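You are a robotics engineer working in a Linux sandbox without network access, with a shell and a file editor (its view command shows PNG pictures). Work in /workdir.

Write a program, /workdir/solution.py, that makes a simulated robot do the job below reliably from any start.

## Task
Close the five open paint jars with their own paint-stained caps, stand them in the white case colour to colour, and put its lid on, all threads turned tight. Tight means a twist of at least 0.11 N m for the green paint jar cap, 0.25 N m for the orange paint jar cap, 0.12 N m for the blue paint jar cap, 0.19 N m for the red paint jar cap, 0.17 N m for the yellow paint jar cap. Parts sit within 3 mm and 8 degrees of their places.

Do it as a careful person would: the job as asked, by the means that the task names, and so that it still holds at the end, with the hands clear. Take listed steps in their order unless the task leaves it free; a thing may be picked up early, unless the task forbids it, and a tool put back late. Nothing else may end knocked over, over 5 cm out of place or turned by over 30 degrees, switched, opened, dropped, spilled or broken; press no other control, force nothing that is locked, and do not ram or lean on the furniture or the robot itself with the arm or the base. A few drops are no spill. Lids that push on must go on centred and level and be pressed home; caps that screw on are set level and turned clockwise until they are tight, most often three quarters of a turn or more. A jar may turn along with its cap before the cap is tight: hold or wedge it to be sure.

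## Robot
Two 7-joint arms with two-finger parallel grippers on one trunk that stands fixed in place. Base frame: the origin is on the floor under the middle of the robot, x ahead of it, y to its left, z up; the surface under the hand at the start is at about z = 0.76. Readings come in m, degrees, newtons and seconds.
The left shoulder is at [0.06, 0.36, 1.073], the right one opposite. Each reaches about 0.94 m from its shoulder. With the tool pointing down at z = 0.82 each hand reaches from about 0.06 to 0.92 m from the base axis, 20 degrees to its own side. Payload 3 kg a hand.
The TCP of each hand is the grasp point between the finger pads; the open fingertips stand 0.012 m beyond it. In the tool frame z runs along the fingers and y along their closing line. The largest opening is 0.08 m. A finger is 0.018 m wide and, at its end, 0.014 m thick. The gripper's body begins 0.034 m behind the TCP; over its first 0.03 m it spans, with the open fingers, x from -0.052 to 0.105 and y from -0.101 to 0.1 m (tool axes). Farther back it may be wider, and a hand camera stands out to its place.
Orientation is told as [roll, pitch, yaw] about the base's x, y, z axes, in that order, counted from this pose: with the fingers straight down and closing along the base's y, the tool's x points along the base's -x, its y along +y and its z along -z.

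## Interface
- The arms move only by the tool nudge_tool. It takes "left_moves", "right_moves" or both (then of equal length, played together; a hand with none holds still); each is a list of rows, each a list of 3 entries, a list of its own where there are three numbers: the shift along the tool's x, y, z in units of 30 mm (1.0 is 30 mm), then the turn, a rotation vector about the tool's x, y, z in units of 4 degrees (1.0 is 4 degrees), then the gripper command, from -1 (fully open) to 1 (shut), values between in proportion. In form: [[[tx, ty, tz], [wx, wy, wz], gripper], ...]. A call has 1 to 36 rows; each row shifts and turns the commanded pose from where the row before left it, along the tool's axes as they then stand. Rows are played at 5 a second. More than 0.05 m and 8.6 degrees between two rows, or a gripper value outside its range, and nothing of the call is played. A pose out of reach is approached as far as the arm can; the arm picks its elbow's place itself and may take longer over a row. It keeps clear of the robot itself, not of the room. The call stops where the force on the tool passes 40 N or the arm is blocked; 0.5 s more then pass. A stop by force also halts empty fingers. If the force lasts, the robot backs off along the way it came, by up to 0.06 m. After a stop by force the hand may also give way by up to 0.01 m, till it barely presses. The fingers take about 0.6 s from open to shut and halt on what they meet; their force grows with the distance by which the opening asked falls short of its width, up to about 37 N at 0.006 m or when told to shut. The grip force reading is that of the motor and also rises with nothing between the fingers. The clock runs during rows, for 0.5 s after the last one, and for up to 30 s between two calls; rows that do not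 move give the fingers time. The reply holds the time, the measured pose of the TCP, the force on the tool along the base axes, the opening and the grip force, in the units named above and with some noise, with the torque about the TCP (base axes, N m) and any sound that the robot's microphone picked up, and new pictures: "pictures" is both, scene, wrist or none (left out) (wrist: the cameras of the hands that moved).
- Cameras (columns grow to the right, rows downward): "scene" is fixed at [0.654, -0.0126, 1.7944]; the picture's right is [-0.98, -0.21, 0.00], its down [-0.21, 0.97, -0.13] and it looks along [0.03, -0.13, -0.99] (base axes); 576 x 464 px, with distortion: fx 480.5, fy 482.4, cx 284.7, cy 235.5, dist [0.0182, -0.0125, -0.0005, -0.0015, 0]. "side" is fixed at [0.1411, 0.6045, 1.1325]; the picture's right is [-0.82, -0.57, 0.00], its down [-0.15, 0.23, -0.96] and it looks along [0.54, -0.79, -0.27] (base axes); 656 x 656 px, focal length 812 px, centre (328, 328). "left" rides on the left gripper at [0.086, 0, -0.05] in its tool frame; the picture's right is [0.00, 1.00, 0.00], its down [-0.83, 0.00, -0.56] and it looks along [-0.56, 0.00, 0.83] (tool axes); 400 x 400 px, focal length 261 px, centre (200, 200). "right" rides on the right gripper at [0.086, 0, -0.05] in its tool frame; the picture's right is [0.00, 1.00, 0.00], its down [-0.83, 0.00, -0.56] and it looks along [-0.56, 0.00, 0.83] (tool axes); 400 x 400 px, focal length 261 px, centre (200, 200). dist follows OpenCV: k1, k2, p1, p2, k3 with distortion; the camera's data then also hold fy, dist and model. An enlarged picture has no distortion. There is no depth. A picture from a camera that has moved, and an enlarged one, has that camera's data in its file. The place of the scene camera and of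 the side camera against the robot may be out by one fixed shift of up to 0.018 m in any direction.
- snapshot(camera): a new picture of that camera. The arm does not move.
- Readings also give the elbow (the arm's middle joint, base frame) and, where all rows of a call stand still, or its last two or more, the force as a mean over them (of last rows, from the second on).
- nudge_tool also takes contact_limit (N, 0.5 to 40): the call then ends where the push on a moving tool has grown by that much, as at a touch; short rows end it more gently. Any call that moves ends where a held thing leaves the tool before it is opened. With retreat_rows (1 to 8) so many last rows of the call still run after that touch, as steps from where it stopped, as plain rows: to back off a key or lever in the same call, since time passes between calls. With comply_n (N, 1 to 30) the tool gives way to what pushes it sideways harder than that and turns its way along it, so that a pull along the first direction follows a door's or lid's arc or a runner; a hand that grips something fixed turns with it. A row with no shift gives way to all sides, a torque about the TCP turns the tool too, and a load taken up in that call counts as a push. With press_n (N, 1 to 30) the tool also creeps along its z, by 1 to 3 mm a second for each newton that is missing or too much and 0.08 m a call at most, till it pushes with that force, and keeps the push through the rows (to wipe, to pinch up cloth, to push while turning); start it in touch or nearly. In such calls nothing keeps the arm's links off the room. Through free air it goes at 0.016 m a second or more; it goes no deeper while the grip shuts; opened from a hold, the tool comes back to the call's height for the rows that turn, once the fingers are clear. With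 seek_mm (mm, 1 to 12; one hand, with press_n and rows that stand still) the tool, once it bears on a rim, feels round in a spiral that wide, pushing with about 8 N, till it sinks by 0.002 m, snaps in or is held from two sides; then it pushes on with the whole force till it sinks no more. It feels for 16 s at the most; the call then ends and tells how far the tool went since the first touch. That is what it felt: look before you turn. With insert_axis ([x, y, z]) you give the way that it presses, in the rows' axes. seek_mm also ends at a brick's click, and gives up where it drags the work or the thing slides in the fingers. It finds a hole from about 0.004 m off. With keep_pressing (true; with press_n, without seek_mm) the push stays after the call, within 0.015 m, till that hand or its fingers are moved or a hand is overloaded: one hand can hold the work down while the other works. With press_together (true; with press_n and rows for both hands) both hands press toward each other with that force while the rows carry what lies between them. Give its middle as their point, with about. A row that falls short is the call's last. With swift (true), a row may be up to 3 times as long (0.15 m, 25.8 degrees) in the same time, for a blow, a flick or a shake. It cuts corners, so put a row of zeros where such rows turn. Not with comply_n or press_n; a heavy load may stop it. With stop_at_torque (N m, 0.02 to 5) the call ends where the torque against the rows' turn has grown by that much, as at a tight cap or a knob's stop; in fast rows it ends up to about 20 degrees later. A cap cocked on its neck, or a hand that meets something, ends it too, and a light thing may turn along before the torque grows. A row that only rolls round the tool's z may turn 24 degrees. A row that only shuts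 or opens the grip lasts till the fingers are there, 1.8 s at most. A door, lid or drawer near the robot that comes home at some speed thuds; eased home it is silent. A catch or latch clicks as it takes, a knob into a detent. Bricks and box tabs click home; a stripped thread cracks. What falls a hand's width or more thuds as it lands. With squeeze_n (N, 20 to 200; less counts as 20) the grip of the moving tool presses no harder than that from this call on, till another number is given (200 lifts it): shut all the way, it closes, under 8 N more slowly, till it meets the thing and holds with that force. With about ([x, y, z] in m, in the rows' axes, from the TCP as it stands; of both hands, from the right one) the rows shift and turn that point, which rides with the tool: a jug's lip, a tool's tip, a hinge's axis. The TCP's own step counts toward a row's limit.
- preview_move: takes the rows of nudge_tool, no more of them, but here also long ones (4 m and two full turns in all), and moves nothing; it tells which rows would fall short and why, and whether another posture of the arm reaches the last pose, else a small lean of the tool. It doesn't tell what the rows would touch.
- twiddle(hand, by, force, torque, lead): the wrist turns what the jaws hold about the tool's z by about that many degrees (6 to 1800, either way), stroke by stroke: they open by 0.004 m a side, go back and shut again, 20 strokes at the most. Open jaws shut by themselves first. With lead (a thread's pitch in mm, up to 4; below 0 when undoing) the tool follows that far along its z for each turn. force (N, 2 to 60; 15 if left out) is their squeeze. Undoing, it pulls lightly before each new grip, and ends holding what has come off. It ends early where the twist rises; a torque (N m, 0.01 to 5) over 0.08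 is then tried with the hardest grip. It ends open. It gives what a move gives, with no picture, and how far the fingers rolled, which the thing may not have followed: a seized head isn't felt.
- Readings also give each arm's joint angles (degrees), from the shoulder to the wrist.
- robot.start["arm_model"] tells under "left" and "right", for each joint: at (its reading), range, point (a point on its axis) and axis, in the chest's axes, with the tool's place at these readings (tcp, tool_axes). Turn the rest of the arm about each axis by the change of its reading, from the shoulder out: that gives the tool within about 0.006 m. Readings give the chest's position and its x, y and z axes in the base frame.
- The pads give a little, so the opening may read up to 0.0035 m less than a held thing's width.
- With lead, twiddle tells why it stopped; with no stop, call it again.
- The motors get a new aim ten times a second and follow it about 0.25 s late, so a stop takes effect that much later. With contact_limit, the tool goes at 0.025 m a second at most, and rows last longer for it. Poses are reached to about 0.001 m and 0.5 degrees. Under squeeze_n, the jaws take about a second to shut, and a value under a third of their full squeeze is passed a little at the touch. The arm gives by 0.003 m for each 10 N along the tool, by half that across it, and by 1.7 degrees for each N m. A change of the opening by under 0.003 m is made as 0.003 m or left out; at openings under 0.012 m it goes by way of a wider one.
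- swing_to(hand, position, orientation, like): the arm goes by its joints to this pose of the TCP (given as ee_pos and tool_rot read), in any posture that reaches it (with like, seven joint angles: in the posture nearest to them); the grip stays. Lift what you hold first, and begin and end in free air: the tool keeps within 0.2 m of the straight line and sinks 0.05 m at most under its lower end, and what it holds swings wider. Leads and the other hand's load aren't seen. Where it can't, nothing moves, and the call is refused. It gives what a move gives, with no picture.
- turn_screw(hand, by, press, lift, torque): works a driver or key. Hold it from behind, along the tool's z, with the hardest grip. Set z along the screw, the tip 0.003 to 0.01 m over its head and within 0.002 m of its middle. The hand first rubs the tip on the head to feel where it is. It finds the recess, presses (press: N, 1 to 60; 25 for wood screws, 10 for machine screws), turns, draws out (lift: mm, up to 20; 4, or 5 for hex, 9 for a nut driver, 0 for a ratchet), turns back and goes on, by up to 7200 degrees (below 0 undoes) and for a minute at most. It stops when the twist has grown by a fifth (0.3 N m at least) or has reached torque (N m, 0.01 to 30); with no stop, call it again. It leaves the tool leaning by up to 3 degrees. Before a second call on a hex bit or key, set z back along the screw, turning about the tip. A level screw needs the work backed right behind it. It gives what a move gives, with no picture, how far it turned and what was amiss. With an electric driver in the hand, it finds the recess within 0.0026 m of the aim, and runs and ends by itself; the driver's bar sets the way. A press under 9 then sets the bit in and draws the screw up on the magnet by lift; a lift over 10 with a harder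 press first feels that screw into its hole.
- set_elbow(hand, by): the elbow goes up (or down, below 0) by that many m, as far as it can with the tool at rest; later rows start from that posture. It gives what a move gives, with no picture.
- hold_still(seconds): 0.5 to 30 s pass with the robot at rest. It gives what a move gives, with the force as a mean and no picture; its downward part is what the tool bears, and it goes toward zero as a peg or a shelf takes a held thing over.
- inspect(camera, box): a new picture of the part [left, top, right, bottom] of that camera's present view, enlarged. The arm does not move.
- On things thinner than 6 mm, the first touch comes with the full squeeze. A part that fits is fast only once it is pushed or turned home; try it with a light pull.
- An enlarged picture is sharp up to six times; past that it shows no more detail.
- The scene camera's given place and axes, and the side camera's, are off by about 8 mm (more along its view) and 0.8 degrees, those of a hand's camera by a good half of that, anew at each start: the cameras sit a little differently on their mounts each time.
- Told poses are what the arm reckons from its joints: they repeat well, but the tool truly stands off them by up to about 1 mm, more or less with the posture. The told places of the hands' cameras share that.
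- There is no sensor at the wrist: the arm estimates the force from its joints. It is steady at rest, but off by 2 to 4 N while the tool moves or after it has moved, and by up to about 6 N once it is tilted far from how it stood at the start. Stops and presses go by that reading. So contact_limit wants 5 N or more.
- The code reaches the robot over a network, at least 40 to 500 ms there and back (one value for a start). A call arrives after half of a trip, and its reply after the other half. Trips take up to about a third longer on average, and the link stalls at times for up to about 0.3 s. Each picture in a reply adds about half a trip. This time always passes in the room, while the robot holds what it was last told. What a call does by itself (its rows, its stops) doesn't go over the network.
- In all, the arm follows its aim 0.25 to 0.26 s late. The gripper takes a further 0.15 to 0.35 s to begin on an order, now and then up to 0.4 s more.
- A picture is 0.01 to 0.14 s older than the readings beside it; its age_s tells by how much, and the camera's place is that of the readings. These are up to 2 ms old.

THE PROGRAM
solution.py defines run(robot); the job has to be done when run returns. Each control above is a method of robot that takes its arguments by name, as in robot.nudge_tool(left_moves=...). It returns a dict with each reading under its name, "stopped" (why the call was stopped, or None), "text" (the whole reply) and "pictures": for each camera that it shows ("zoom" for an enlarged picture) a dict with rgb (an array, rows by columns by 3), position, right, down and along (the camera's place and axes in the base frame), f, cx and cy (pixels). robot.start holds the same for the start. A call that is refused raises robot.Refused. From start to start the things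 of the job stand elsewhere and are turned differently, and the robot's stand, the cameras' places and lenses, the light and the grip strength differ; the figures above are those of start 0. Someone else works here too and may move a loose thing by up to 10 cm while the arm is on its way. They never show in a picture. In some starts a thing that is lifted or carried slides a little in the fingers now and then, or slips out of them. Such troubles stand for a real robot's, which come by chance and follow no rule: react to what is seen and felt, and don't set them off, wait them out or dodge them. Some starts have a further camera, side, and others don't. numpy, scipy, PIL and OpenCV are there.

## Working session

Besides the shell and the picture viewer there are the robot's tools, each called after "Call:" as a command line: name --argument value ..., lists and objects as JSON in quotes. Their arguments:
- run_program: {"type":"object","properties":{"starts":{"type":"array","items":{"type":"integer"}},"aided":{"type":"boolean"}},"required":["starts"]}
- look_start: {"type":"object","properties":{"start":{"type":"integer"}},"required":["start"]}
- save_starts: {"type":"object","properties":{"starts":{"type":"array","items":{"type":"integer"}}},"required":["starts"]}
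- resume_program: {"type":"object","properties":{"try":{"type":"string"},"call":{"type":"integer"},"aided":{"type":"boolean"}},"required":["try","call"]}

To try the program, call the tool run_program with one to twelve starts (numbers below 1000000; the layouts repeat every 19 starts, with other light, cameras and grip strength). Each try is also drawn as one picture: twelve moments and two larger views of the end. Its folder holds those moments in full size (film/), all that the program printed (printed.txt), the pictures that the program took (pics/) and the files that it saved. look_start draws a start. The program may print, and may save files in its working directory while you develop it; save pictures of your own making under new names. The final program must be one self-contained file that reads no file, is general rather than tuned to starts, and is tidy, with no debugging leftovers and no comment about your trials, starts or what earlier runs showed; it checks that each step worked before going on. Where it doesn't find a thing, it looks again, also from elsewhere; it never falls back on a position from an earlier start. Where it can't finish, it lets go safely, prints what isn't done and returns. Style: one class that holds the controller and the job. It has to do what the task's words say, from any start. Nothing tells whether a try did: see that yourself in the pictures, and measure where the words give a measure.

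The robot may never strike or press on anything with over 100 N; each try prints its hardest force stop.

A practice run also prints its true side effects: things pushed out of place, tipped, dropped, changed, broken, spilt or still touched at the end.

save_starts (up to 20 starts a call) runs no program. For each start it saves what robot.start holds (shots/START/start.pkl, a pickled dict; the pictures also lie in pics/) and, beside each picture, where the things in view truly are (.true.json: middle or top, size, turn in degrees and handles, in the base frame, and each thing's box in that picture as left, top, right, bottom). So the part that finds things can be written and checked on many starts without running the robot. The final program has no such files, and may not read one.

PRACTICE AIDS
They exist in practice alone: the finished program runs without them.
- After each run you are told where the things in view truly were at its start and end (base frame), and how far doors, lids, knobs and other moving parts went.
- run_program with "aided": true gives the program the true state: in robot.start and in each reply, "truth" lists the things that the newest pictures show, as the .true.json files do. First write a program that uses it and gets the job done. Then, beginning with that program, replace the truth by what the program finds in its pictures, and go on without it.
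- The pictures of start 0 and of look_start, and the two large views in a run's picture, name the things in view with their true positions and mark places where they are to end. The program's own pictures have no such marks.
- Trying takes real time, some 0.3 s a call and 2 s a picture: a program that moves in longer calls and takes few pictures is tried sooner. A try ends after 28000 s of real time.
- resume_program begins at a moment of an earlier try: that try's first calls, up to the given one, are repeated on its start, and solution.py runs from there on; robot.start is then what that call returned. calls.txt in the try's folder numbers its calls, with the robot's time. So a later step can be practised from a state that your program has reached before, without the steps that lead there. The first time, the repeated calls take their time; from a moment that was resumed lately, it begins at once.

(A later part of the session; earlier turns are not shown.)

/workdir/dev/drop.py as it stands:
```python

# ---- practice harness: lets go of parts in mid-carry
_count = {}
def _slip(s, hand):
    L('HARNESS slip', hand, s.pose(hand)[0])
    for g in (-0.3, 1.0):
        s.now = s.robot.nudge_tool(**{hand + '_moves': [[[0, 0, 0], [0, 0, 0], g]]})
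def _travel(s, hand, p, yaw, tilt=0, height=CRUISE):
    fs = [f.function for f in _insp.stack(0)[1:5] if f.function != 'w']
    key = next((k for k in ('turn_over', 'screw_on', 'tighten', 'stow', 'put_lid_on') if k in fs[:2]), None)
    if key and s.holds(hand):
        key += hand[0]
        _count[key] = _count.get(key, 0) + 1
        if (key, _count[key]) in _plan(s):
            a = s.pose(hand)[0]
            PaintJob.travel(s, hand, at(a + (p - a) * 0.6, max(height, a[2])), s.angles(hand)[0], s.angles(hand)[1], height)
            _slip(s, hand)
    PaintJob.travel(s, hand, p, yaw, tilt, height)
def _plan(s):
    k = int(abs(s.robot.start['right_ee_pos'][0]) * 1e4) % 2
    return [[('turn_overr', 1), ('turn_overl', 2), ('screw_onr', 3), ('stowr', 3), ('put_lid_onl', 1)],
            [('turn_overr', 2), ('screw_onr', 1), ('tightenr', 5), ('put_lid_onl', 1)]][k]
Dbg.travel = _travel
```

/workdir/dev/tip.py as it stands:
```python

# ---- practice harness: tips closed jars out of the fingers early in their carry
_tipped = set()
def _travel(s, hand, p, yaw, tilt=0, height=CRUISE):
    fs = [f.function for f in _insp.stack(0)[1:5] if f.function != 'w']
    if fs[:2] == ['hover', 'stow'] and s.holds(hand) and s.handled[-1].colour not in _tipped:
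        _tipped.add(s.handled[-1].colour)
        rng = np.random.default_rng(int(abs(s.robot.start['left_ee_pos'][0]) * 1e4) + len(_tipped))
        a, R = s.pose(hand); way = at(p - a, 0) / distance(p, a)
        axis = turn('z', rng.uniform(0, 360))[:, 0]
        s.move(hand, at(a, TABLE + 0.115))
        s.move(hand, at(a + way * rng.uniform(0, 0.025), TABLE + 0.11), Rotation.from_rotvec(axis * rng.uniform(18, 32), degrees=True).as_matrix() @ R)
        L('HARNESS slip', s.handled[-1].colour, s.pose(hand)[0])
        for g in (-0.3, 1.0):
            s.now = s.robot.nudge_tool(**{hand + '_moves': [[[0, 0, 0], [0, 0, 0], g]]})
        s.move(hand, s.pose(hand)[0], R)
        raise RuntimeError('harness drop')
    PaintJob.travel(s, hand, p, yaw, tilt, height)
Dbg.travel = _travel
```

```bash
cd /workdir/dev && wc -l top.py job.py dbg.py tip.py drop.py && cat mk.sh && cat ed.py && cat top.py
```

```text
  517 top.py
  859 job.py
   74 dbg.py
   19 tip.py
   23 drop.py
 1492 total
cd /workdir; cat dev/top.py dev/job.py > dev/sol.py; if [ "$1" = final ]; then cp dev/sol.py solution.py; else cat dev/sol.py dev/dbg.py $1 > solution.py; fi; python -m py_compile solution.py && wc -l solution.py
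class Ed:
    def __init__(s,f): s.f='/workdir/dev/'+f; s.s=open(s.f).read()
    def rep(s,a,b,n=1):
        assert s.s.count(a)==n or (n==0 and a in s.s),(s.s.count(a),a)
        s.s=s.s.replace(a,b)
    def cut(s,a,b,new):
        i=s.s.index(a); j=s.s.index(b,i); s.s=s.s[:i]+new+s.s[j:]
    def save(s): open(s.f,'w').write(s.s)
"""Close five paint jars with their own caps, stand them in their case and put its lid on.

Everything is found with the hand cameras, by laying outline models on the edges in their pictures.
The right hand takes a cap, the left hand turns it over, and the right hand screws it on. The left
hand then holds the jar while the right one tightens the cap. Each step is checked by sight or touch;
after a mishap the hands put down what they hold, the parts are found anew and the step is repeated.
"""
import colorsys
import itertools
from types import SimpleNamespace

import cv2
import numpy as np
from scipy import fft, ndimage
from scipy.optimize import linear_sum_assignment
from scipy.spatial.transform import Rotation

TWIST = dict(red=0.19, orange=0.25, yellow=0.17, green=0.11, blue=0.12)  # N m that count as tight
HUE = dict(red=0, orange=9, yellow=38, green=106, blue=238)
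CAP_RADIUS = dict(red=0.015, orange=0.015, yellow=0.015, green=0.015, blue=0.0165)
SIZES = ("red", "blue")  # one colour for each size of cap
CAP_HEIGHT = 0.012
CLOSED_HEIGHT = 0.0417
THREAD_PITCH = 0.0027
WELLS = 0.038 * np.arange(-2, 3)  # along the case
WELL_FLOOR = 0.004
LID_SEAT = 0.006
TABLE = 0.76
SURE = 0.55  # share of the outline of the case or the lid that leaves no doubt

SIDE = dict(left=1, right=-1)
OTHER = dict(left="right", right="left")
UP = np.array([0.0, 0.0, 1.0])
TOOL_DOWN = np.diag([-1.0, 1.0, -1.0])
LENS = np.array([0.086, 0.0, -0.05])
LENS_AXES = Rotation.from_euler("xyz", [-34.2, 0, 90], degrees=True).as_matrix()
WRIST_GIVE = 1.7  # degrees for each N m
GENTLE, HARD = 20, 200  # squeeze, N
CRUISE = TABLE + 0.15
LEVEL_LEFT = np.array([[0.0, 1.0, 0.0], [0.0, 0.0, -1.0], [-1.0, 0.0, 0.0]])  # pointing right, camera below
LEVEL_LEFT_JOINTS = [9, 24, 24, 150, 120, 78, -178]


# ---------------------------------------------------------------- geometry

def turn(axes, degrees):
    return Rotation.from_euler(axes, degrees, degrees=True).as_matrix()


def down(yaw=0.0, tilt=0.0):
    """Orientation of a hand that points down; a positive tilt raises its camera."""
    return turn("yz", [tilt, yaw]) @ TOOL_DOWN


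def wrap(angle, period=360):
    return (angle + period / 2) % period - period / 2


def at(place, z):
    return np.array([place[0], place[1], z])


def distance(a, b):
    return np.hypot(a[0] - b[0], a[1] - b[1])


def heading(R):
    return np.degrees(np.arctan2(R[1, 0], R[0, 0]))


def same_way(R, like):
    """The axes of a box, or these turned by half a turn, whichever are nearer to the given ones."""
    return R if R[:, 0] @ like[:, 0] > 0 else R @ turn("z", 180)


def turn_between(A, B):
    return Rotation.from_matrix(A.T @ B).as_rotvec(degrees=True)


def told_angles(R):
    """Roll, pitch and yaw of a tool's axes, the way the robot counts them."""
    R = R @ TOOL_DOWN
    yaw = heading(R) if np.hypot(R[0, 0], R[1, 0]) > 1e-6 else 0.0
    R = turn("z", -yaw) @ R
    return np.r_[np.degrees([np.arctan2(-R[1, 2], R[1, 1]), np.arctan2(-R[2, 0], R[0, 0])]), yaw].tolist()


def box_points(x, y, z, step):
    axes = [np.linspace(low, high, max(2, int((high - low) / step) + 1)) for low, high in (x, y, z)]
    points = np.array(list(itertools.product(*axes)))
    return points[(np.isclose(points, points.min(0)) | np.isclose(points, points.max(0))).any(1)]


def body_points():
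    """Surface points of the gripper's body, wrist and camera, in tool axes."""
    bar = box_points((-0.02, 0.02), (-0.102, 0.102), (-0.09, -0.034), 0.01)
    bar[:, 0] *= 1 + 6.4 * (-0.034 - bar[:, 2])
    return np.vstack([bar, box_points((-0.054, -0.03), (-0.02, 0.02), (-0.086, -0.048), 0.012),
                      box_points((0.07, 0.104), (-0.015, 0.015), (-0.085, -0.05), 0.012)])


def finger_points(width):
    finger = box_points((-0.009, 0.009), (0, 0.014), (-0.034, 0.012), 0.0045)
    finger[:, 1] = width / 2 + finger[:, 1] * (1 + 33 * np.maximum(-0.008 - finger[:, 2], 0))
    return np.vstack([finger, finger * [1, -1, 1]])


def gap(points, thing):
    """How far each point is from a thing that stands on the table; below zero inside it."""
    shape = model(thing)
    local = (points - thing.p) @ thing.R
    beside = np.linalg.norm(np.maximum(np.abs(local[..., :2]) - shape.core, 0), axis=-1) - shape.radius
    return np.maximum(beside, local[..., 2] - shape.height)


def breadth(thing, yaw):
    """The width of a jar or cap between the fingers of a hand with that yaw."""
    shape = model(thing)
    return 2 * (shape.radius + shape.core[0] * abs(down(yaw)[:, 1] @ thing.R[:, 0]))


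def in_line(eye, point, z):
    """Where the line of sight through a point passes the height z above the table."""
    return eye + (point - eye) * (TABLE + z - eye[2]) / (point[2] - eye[2])


def table_grid(middle, half, step):
    offsets = np.arange(-half, half, step)
    return np.stack(np.meshgrid(middle[0] + offsets, middle[1] + offsets, TABLE), -1)[:, :, 0]


# ---------------------------------------------------------------- outline models
# An outline is an array with one row of place and direction for each of its points.

def segment(a, b, count=20):
    a, b = np.array(a, float), np.array(b, float)
    return np.c_[np.linspace(a, b, count), np.tile((b - a) / np.linalg.norm(b - a), (count, 1))]


def arc(radius, z, middle=0.0, half=np.pi, count=48, x=0.0):
    t = middle + np.linspace(-half, half, max(3, int(count * half / np.pi)), endpoint=half < np.pi)
    return np.c_[x + radius * np.cos(t), radius * np.sin(t), z + 0 * t, -np.sin(t), np.cos(t), 0 * t]


def oblong(a, b, z):
    return np.vstack([segment((-a, s * b, z), (a, s * b, z), 32) for s in (-1, 1)]
                     + [segment((s * a, -b, z), (s * a, b, z), 32) for s in (-1, 1)])


def facing(eye, radius):
    """Middle and half width (radians) of the side of an upright cylinder that faces the eye."""
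    return np.arctan2(eye[1], eye[0]), np.arccos(min(1.0, radius / (np.hypot(*eye[:2]) + 1e-9)))


def wall(eye, radius, low, high):
    """The two side lines of an upright cylinder."""
    middle, half = facing(eye, radius)
    if half < 0.5:
        return np.zeros((0, 6))
    feet = [radius * np.array([np.cos(t), np.sin(t)]) for t in (middle - half, middle + half)]
    return np.vstack([segment(at(xy, low), at(xy, high), int((high - low) / 0.002)) for xy in feet])


def jar_body(eye):
    side = facing(eye, 0.015)
    return [arc(0.0149, 0.002, *side), arc(0.0145, 0.0256, *side, count=24), wall(eye, 0.015, 0.003, 0.024)]


def cap_side(eye, radius, z):
    return [arc(radius - 0.0002, z, *facing(eye, radius)), wall(eye, radius - 0.0002, z + 0.001, z + 0.011)]


def laid(outline):
    """The outline of an upright jar, laid on its side with the cap along x."""
    return outline[:, [2, 1, 0, 5, 4, 3]] * [1, 1, -1, 1, 1, -1] + [-CLOSED_HEIGHT / 2, 0, 0.015, 0, 0, 0]


def lying_jar(eye, radius):
    """The outline of a closed jar on its side, with the edges of its label."""
    eye = np.array([0.015 - eye[2], eye[1], eye[0] + CLOSED_HEIGHT / 2])
    side = facing(eye, 0.015)
    label = [arc(0.015, z, *side, count=24) for z in (0.004, 0.023)]
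    ends = [arc(0.0138, 0.0004, *side), arc(radius - 0.0005, CLOSED_HEIGHT, *side)]
    return laid(np.vstack(label + ends + cap_side(eye, radius, CLOSED_HEIGHT - CAP_HEIGHT) + [wall(eye, 0.0148, 0.003, 0.026)]))


def lid_mouth(eye):
    mouth = oblong(0.1014, 0.0265, 0.0)
    outward = np.sign(mouth[:, :3]) * mouth[:, [4, 3, 5]]
    return [mouth[((eye - mouth[:, :3]) * outward).sum(1) > 0]]


def model(thing):
    """The shape of a thing, with the origin under its middle.

    `parts` are level pieces of its outline that show from all sides, `sides(eye)` gives the rest, and
    `fine` are edges that show only close up; a thing without such parts has `rough` ones to be found by.
    `paint` are places where its colour shows, `plain` tells whether its top is of one even colour, and
    `least` is the share of its outline that has to show."""
    def quarters(z, *radii):
        return [np.vstack(pieces) for pieces in zip(*[np.split(arc(r, z), 4) for r in radii])]

    def ring(z, inner, outer):
        return [arc(r, z, count=24) for r in np.linspace(inner, outer, 4)]

    r = CAP_RADIUS.get(thing.colour, 0.015)
    shape = dict(radius=r, core=(0, 0), yaws=[0], paint=None, plain=None, least=0.53, sides=lambda eye: [], fine=[])
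    if thing.kind == "cap, mouth up":
        shape.update(height=CAP_HEIGHT, parts=quarters(CAP_HEIGHT, r - 0.0004, r - 0.0016), paint=ring(0.003, 0.001, 0.005),
                     plain=False, sides=lambda eye: cap_side(eye, r - 0.0005, 0))
    elif thing.kind == "cap":
        shape.update(height=CAP_HEIGHT, parts=quarters(CAP_HEIGHT, r - 0.0011), plain=True,
                     sides=lambda eye: cap_side(eye, r, 0))
    elif thing.kind == "open jar":
        shape.update(height=0.038, radius=0.015, parts=quarters(0.038, 0.0095, 0.0114), paint=ring(0.038, 0.003, 0.011),
                     plain=False, least=0.42, sides=lambda eye: jar_body(eye) + [arc(0.0121, 0.034, *facing(eye, 0.012))])
    elif thing.kind == "closed jar":
        shape.update(height=CLOSED_HEIGHT, parts=quarters(CLOSED_HEIGHT, r - 0.0011), plain=True, least=0.45,
                     sides=lambda eye: jar_body(eye) + cap_side(eye, r, CLOSED_HEIGHT - CAP_HEIGHT))
    elif thing.kind == "lying jar":
        rough = [segment((-0.018, y, 0.015), (0.019, y, 0.015)) for y in (-0.015, 0.015)]
        rough += [np.vstack([segment((x, -0.009, 0.028), (x, 0.009, 0.028), 12) for x in xs])
                  for xs in ((-0.0205, -0.017, 0.002), (0.009, 0.0208))]
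        shape.update(height=0.031, radius=0.015, core=(CLOSED_HEIGHT / 2 - 0.015, 0), yaws=np.arange(0, 360, 6), parts=[],
                     rough=rough, sides=lambda eye: [lying_jar(eye, r)],
                     paint=[laid(arc(0.0145, z, np.pi, 0.7)) for z in (0.002, 0.0245, 0.0255)])
    elif thing.kind == "well":
        shape.update(height=0.018, parts=quarters(0.018, 0.0159, 0.0182), paint=ring(0.018, 0.0166, 0.0175), least=0.45)
    else:
        shape.update(radius=0.005, core=(0.097, 0.0215), yaws=np.arange(0, 180, 3), least=0.35)
        if thing.kind == "lid":
            shape.update(height=0.044, parts=np.split(oblong(0.1014, 0.0265, 0.0437), 4), sides=lid_mouth,
                         fine=np.split(oblong(0.0961, 0.02, 0.0437), 4)[2:])
        else:
            tops = {x: arc(CAP_RADIUS[colour] - 0.0008, WELL_FLOOR + CLOSED_HEIGHT, x=x) for x, colour in thing.filled.items()}
            shape.update(height=0.046 if tops else 0.018, parts=[tops.get(x, arc(0.018, 0.018, x=x)) for x in WELLS])
    shape = SimpleNamespace(**shape)
    shape.outline = lambda eye: np.vstack(shape.parts + shape.sides(eye))
    shape.close_up = lambda eye: np.vstack([shape.outline(eye)] + shape.fine)
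    return shape


def make_thing(kind, colour=None, p=None, R=np.eye(3), **more):
    return SimpleNamespace(kind=kind, colour=colour, p=p, R=R, **more)


def altered(thing, **changes):
    return SimpleNamespace(**{**vars(thing), **changes})


# ---------------------------------------------------------------- pictures

def project(view, points):
    d = (points - view.origin) @ view.axes
    return view.centre + view.f * d[..., :2] / np.maximum(d[..., 2:], 1e-3)


def pixel_size(view):
    return (view.origin[2] - TABLE) / view.f


def sample(image, uv):
    """Values of an image at pixel places of shape (rows, columns, 2); zero outside."""
    return cv2.remap(image, uv.astype(np.float32), None, cv2.INTER_LINEAR)


def finger_pieces(width):
    """Corners of the convex pieces of both fingers, in tool axes."""
    pieces = (((-0.001, 0.015, 0.0115), (-0.001, 0.015, -0.008)), ((0.003, 0.016, -0.006), (0.012, 0.028, -0.034)))
    return [np.array([[x, side * (width / 2 + y), z] for *ys, z in piece for y in ys for x in (-0.011, 0.0095)])
            for side in (-1, 1) for piece in pieces]


def make_view(shot, camera):
    """A hand camera's picture with its true pose, and a mask of what the fingers leave free."""
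    picture, p, width = shot
    told = Rotation.from_matrix(np.c_[picture["right"], picture["down"], picture["along"]]).as_matrix()
    R = told @ LENS_AXES.T
    view = SimpleNamespace(rgb=picture["rgb"], f=picture["f"], centre=np.array([picture["cx"], picture["cy"]]) - 0.5,
                           origin=p + R @ camera.place, axes=R @ camera.axes, white=camera.white, cache={})
    valid = np.ones(view.rgb.shape[:2], np.uint8)
    for corners in finger_pieces(width):
        cv2.fillConvexPoly(valid, cv2.convexHull(project(view, p + corners @ R.T).round().astype(np.int32)), 0)
    view.valid = cv2.erode(valid, np.ones((5, 5), np.uint8), borderValue=0).astype(np.float32)
    return view


def thin_edges(rgb, blur):
    """Colour edges one pixel wide, as vectors of twice their angle that are at most 1 long."""
    r, g, b = np.moveaxis(np.log(cv2.GaussianBlur(rgb.astype(np.float32), (0, 0), blur) + 25), -1, 0)
    image = np.dstack([(r + g + b) / 3, 1.3 * (r - g), 1.3 * (b - (r + g) / 2)])
    gx, gy = (cv2.Sobel(image, -1, i, 1 - i, scale=blur / 8) for i in (1, 0))
    field = np.dstack([(gx * gx - gy * gy).sum(2), 2 * (gx * gy).sum(2)])
    power = np.linalg.norm(field, axis=2) + 1e-12
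    angle = np.arctan2(field[..., 1], field[..., 0]) / 2
    across = np.dstack([np.cos(angle), np.sin(angle)])
    grid = np.dstack(np.meshgrid(np.arange(rgb.shape[1]), np.arange(rgb.shape[0])))
    ridge = (power >= sample(power, grid + across)) & (power > sample(power, grid - across))
    noise = np.clip(25 * np.percentile(power, 25), 0.006 ** 2, 0.02 ** 2)
    return field * (ridge / (power + noise))[..., None].astype(np.float32)


def widen(field, sigma):
    field = cv2.GaussianBlur(field, (0, 0), sigma) * np.float32(2.5 * sigma)
    return field / np.maximum(1, np.linalg.norm(field, axis=2, keepdims=True))


def edges(view, sigma):
    sigma = round(max(sigma, 0.9), 1)
    if "thin" not in view.cache:
        view.cache["thin"] = thin_edges(view.rgb, 1.4 if pixel_size(view) < 0.0003 else 0.9) * view.valid[..., None]
    if sigma not in view.cache:
        view.cache[sigma] = widen(view.cache["thin"], sigma)
    return view.cache[sigma]


def fit(views, outline, p, R, spread, grain=0.0004, frame=np.eye(3)):
    """Lay an outline on the pictures' edges, by a random search that narrows in stages.

    outline(eye) is the outline in the model's axes, as seen from that place in those axes. `spread`
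    is how far the pose may be out: three shifts (m) and three turns (degrees) in `frame`.
    Returns the place, the axes and the share of the outline that lies on edges."""
    def scorer():
        terms, shown = [], 0
        for view in views:
            shape = outline((view.origin - p) @ R)
            arm = shape[:, :3] @ R.T
            uv = project(view, p + arm)
            along = project(view, p + arm + 1e-4 * shape[:, 3:] @ R.T) - uv
            angle = 2 * np.arctan2(along[:, 1], along[:, 0])
            steps = [axis + 0 * arm for axis in frame.T] + [np.cross(axis, arm) for axis in frame.T]
            slope = np.array([project(view, p + arm + 1e-4 * step) - uv for step in steps]) / 1e-4
            field = edges(view, blur * view.f / np.linalg.norm(p - view.origin))
            terms.append((field, uv, slope.reshape(6, -1), -np.c_[np.cos(angle), np.sin(angle)]))
            shown += sample(view.valid, uv[None]).sum()
        count = max(shown, 0.6 * sum(len(term[1]) for term in terms))
        return lambda moves: sum(np.einsum("knc,nc->k", sample(field, uv + (moves @ slope).reshape(len(moves), -1, 2)), want)
                                 for field, uv, slope, want in terms) / count

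    spread = np.r_[spread[:3], np.radians(spread[3:])]
    rng = np.random.default_rng(0)
    total, width, blur = np.zeros(6), spread.copy(), max(grain, spread[:3].max() / 6)
    for stage in range(8):
        support, best = scorer(), np.zeros(6)
        for _ in range(3):
            moves = best + np.r_[np.zeros((1, 6)), rng.normal(size=(500 if stage else 2500, 6))] * width
            value = support(moves) - 0.01 * (((total + moves) / (spread + 1e-9)) ** 2).sum(1)
            elite = moves[np.argsort(value)[-12:]]
            best = elite[-1]
            width = 0.5 * width + 0.5 * np.minimum(width, np.sqrt(((elite - best) ** 2).mean(0)))
        total += best
        p, R = p + frame @ best[:3], Rotation.from_rotvec(frame @ best[3:]).as_matrix() @ R
        blur = max(grain, blur * 0.65)
        width = np.maximum(2 * width, spread * 0.3 * 0.6 ** stage)
    return p, R, float(scorer()(np.zeros((1, 6)))[0])


def calibrate(pictures):
    """A hand camera's true pose, from the dark pads of the open fingers, and its white, from the table."""
    rgb = np.max([cv2.GaussianBlur(picture["rgb"], (0, 0), 0.5) for picture in pictures], 0)
    view = SimpleNamespace(rgb=rgb, f=pictures[0]["f"], centre=np.array([pictures[0]["cx"], pictures[0]["cy"]]) - 0.5,
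                           origin=LENS, axes=LENS_AXES, valid=np.ones(rgb.shape[:2], np.float32), cache={"thin": thin_edges(rgb, 1.0)})
    grey = rgb.mean(2).astype(np.float32)
    dark = cv2.GaussianBlur(np.clip(0.6 - grey / np.median(grey), 0, 0.2), (0, 0), 12)
    pads = np.array([[0.0057, side * 0.0425, -0.0011] for side in (-1, 1)])
    shifts = np.array(list(itertools.product(*[np.arange(-0.018, 0.018, 0.00075)] * 3)))
    darkness = sample(dark, project(view, pads + shifts[:, None]).reshape(-1, 96, 2)).reshape(-1, 2).sum(1)
    outline = np.vstack([segment((0.0084, side * 0.0405, 0.01), (0.0084, side * 0.0485, 0.01)) for side in (-1, 1)]
                        + [segment((0.0084, side * 0.0495, -0.003), (0.0084, side * 0.0495, 0.009)) for side in (-1, 1)])
    p, R, support = fit([view], lambda eye: outline, shifts[darkness.argmax()], np.eye(3),
                        [0.0015, 0.0015, 0.0015, 0, 0, 0.5], 0.0003, LENS_AXES)
    pixels = np.concatenate([picture["rgb"].reshape(-1, 3) for picture in pictures]).astype(float)
    pixels = pixels[(pixels.max(1) < 250) & (pixels.min(1) > 70)]
    white = np.median(pixels / pixels.mean(1, keepdims=True), 0)
    return SimpleNamespace(place=(LENS - p) @ R, axes=R.T @ LENS_AXES, white=white, support=support)


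def candidates(view, shape, count):
    """The likeliest places and turns of a shape on the table: all its level parts must lie on edges."""
    ray = view.axes @ np.r_[(np.array(view.rgb.shape[1::-1]) / 2 - view.centre) / view.f, 1]
    depth = (TABLE + shape.height - view.origin[2]) / ray[2]
    pixel = 1.15 * depth / view.f
    step = max(pixel, 0.0005)
    grid = table_grid(view.origin + depth * ray, min(190 * step, 280 * pixel), step)
    size = [fft.next_fast_len(len(grid) + int((shape.core[0] + 0.02) / step))] * 2
    parts, spectra = shape.parts or shape.rough, {}
    for z in {part[0, 2] for part in parts}:
        uv = project(view, grid + z * UP)
        shown = cv2.erode(sample(view.valid, uv), np.ones((5, 5)))
        field = widen(thin_edges(sample(view.rgb, uv), 0.8) * shown[..., None], 1.0)
        spectra[z] = fft.fft2(field[..., 0] + 1j * field[..., 1], size)
    maps = []
    for yaw in shape.yaws:
        R, votes = turn("z", yaw)[:2, :2], []
        for part in parts:
            column, row = np.round(part[:, :2] @ R.T / step).astype(int).T
            kernel = np.zeros(size, np.complex64)
            np.add.at(kernel, (row, column), -(part[:, 3:5] @ R.T @ [1, 1j]) ** 2 / len(part))
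            votes.append(fft.ifft2(spectra[part[0, 2]] * fft.fft2(kernel).conj()).real[:len(grid), :len(grid)])
        maps.append((np.mean(votes, 0) + np.min(votes, 0)) / 2)
    score = np.max(maps, 0)
    peaks = np.argwhere((score == ndimage.maximum_filter(score, 15)) & (score > 0.18))
    peaks = sorted(map(tuple, peaks), key=lambda peak: -score[peak])[:count]
    return [(grid[peak], turn("z", shape.yaws[np.argmax([votes[peak] for votes in maps])])) for peak in peaks]


def paint_seen(view, thing):
    """Hue, saturation and brightness against the table of the paint that a thing shows."""
    points = thing.p + np.vstack(model(thing).paint)[:, :3] @ thing.R.T
    rgb = np.median(sample(view.rgb, project(view, points)[None])[0], 0) / view.white
    hue, saturation, value = colorsys.rgb_to_hsv(*rgb + 1e-3)
    return 360 * hue, saturation, value / np.percentile(view.rgb, 75)


def mismatch(paint, colour):
    """Zero where the paint is of that colour, over 1 where it is clearly not."""
    hue, saturation, value = paint
    if colour == "blue":
        return (saturation * wrap(hue - HUE[colour]) / 25) ** 2 + (max(0, value - 0.45) / 0.3) ** 2
    return (wrap(hue - HUE[colour]) / 22) ** 2 + (max(0, 0.5 - saturation) / 0.25) ** 2


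def could_be(seen, colour):
    """Whether a sighting has the paint of that colour or, where no paint shows, the size of its cap."""
    return mismatch(seen.paint, colour) < 1 if seen.paint else CAP_RADIUS[seen.colour] == CAP_RADIUS[colour]


def is_plain(view, thing):
    """Whether the top of a round thing is of one even colour, sheen aside, as a cap's is and a mouth is not."""
    shape = model(thing)
    points = np.vstack([arc(share * shape.radius, shape.height)[:, :3] for share in np.linspace(0.2, 0.8, 6)])
    shades = np.log(sample(view.rgb, project(view, thing.p + points)[None])[0] + 25.0)
    sheen = points @ np.linalg.lstsq(points, shades, rcond=None)[0]
    return np.percentile(np.linalg.norm(shades - sheen, axis=1), 80) < 0.175


def match(view, guesses, least=None):
    """Those of the guessed things whose outline, top and paint show in a picture, the clearest first."""
    found = []
    for thing in guesses:
        shape = model(thing)
        p, R, support = fit([view], shape.outline, thing.p, thing.R, [0.002, 0.002, 0, 0, 0, np.ptp(shape.yaws[:2]) / 2],
                            max(0.0004, 1.3 * pixel_size(view)))
        seen = altered(thing, p=p, R=R, support=support, eye=view.origin)
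        seen.paint = shape.paint and paint_seen(view, seen)
        if (support >= (least or shape.least) and shape.plain in (None, is_plain(view, seen))
                and (not seen.paint or min(mismatch(seen.paint, colour) for colour in HUE) < 1)):
            found.append(seen)
    return sorted(found, key=lambda seen: model(seen).least - seen.support)


def sightings(view, thing, count, least=None):
    """The things in a picture that are shaped like this one."""
    return match(view, [altered(thing, p=p, R=R) for p, R in candidates(view, model(thing), count)], least)


def identify(view, top):
    """The jar or cap, if any, whose top shows at this point."""
    things = [make_thing("open jar")] + [make_thing(kind, size) for kind in ("cap, mouth up", "cap", "closed jar") for size in SIZES]
    return match(view, [altered(thing, p=at(in_line(view.origin, top, model(thing).height), TABLE)) for thing in things])[:1]


def sort_by_colour(found):
    """One thing for each colour, as far as there is one, out of sightings that may repeat each other."""
    distinct = []
    for seen in sorted(found, key=lambda seen: -seen.support):
        if all(distance(seen.p, other.p) > 0.022 for other in distinct):
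            distinct.append(seen)
    if not distinct:
        return {}
    misfit = np.array([[mismatch(seen.paint, colour) for colour in HUE] for seen in distinct])
    cost = np.where(misfit < 1, misfit - 4 * np.array([[seen.support] for seen in distinct]), 10)
    return {list(HUE)[j]: altered(distinct[i], colour=list(HUE)[j])
            for i, j in zip(*linear_sum_assignment(cost)) if misfit[i, j] < 1}


def solid_mask(view):
    """Pixels that are much darker or more colourful than the table."""
    rgb = cv2.GaussianBlur(view.rgb, (0, 0), 0.7) / view.white
    low, high = rgb.min(2), rgb.max(2)
    mask = ((low < 0.42 * np.percentile(low, 70)) | (low + 5 < 0.6 * (high + 5))).astype(np.uint8)
    return cv2.morphologyEx(mask, cv2.MORPH_CLOSE, np.ones((7, 7), np.uint8)).astype(np.float32)


def obstacle_field(views, middle, known):
    """A function that tells how far points are from what looks solid in all views, known things aside."""
    step = 0.003
    grid = table_grid(middle, 0.17, step)
    levels = np.arange(0.009, 0.13, step)
    solid, looks = True, 0
    for view in views:
        uv = project(view, np.concatenate([grid + z * UP for z in levels]))
        shown = sample(view.valid, uv) > 0.99
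        solid, looks = solid & (~shown | (sample(solid_mask(view), uv) > 0.5)), looks + shown
    solid = (solid & (looks >= 2)).reshape(len(levels), *grid.shape[:2])
    columns = np.cumprod(ndimage.grey_closing(solid, (4, 1, 1)), 0).sum(0)
    heights = ndimage.grey_closing(np.r_[0, levels][columns], 5)
    for thing in known:
        heights[gap(grid, thing) < 0.007] = 0
    heights = ndimage.grey_opening(heights, 2)
    free = (step * np.arange(60) > heights[..., None] + 1e-4) | (heights[..., None] == 0)
    free[0, 0, 0] = False
    room = ndimage.distance_transform_edt(free) - ndimage.distance_transform_edt(~free)
    return lambda points: step * (ndimage.map_coordinates(
        room, ((points - grid[0, 0]) / step)[:, [1, 0, 2]].T, order=1, mode="nearest") - 1)


def bare_table(views, grid):
    """How far each place of a grid is from anything but bare table."""
    busy, shown = np.zeros(grid.shape[:2], bool), np.zeros(grid.shape[:2], bool)
    for view in views:
        uv = project(view, grid)
        valid = cv2.erode(view.valid, np.ones((9, 9)))
        marks = np.linalg.norm(edges(view, 1.5), axis=2) > 0.85
        busy |= sample(marks * valid, uv) > 0.5
        shown |= sample(valid, uv) > 0.5
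    return ndimage.distance_transform_edt(shown & ~busy) * distance(grid[0, 0], grid[0, 1])
```

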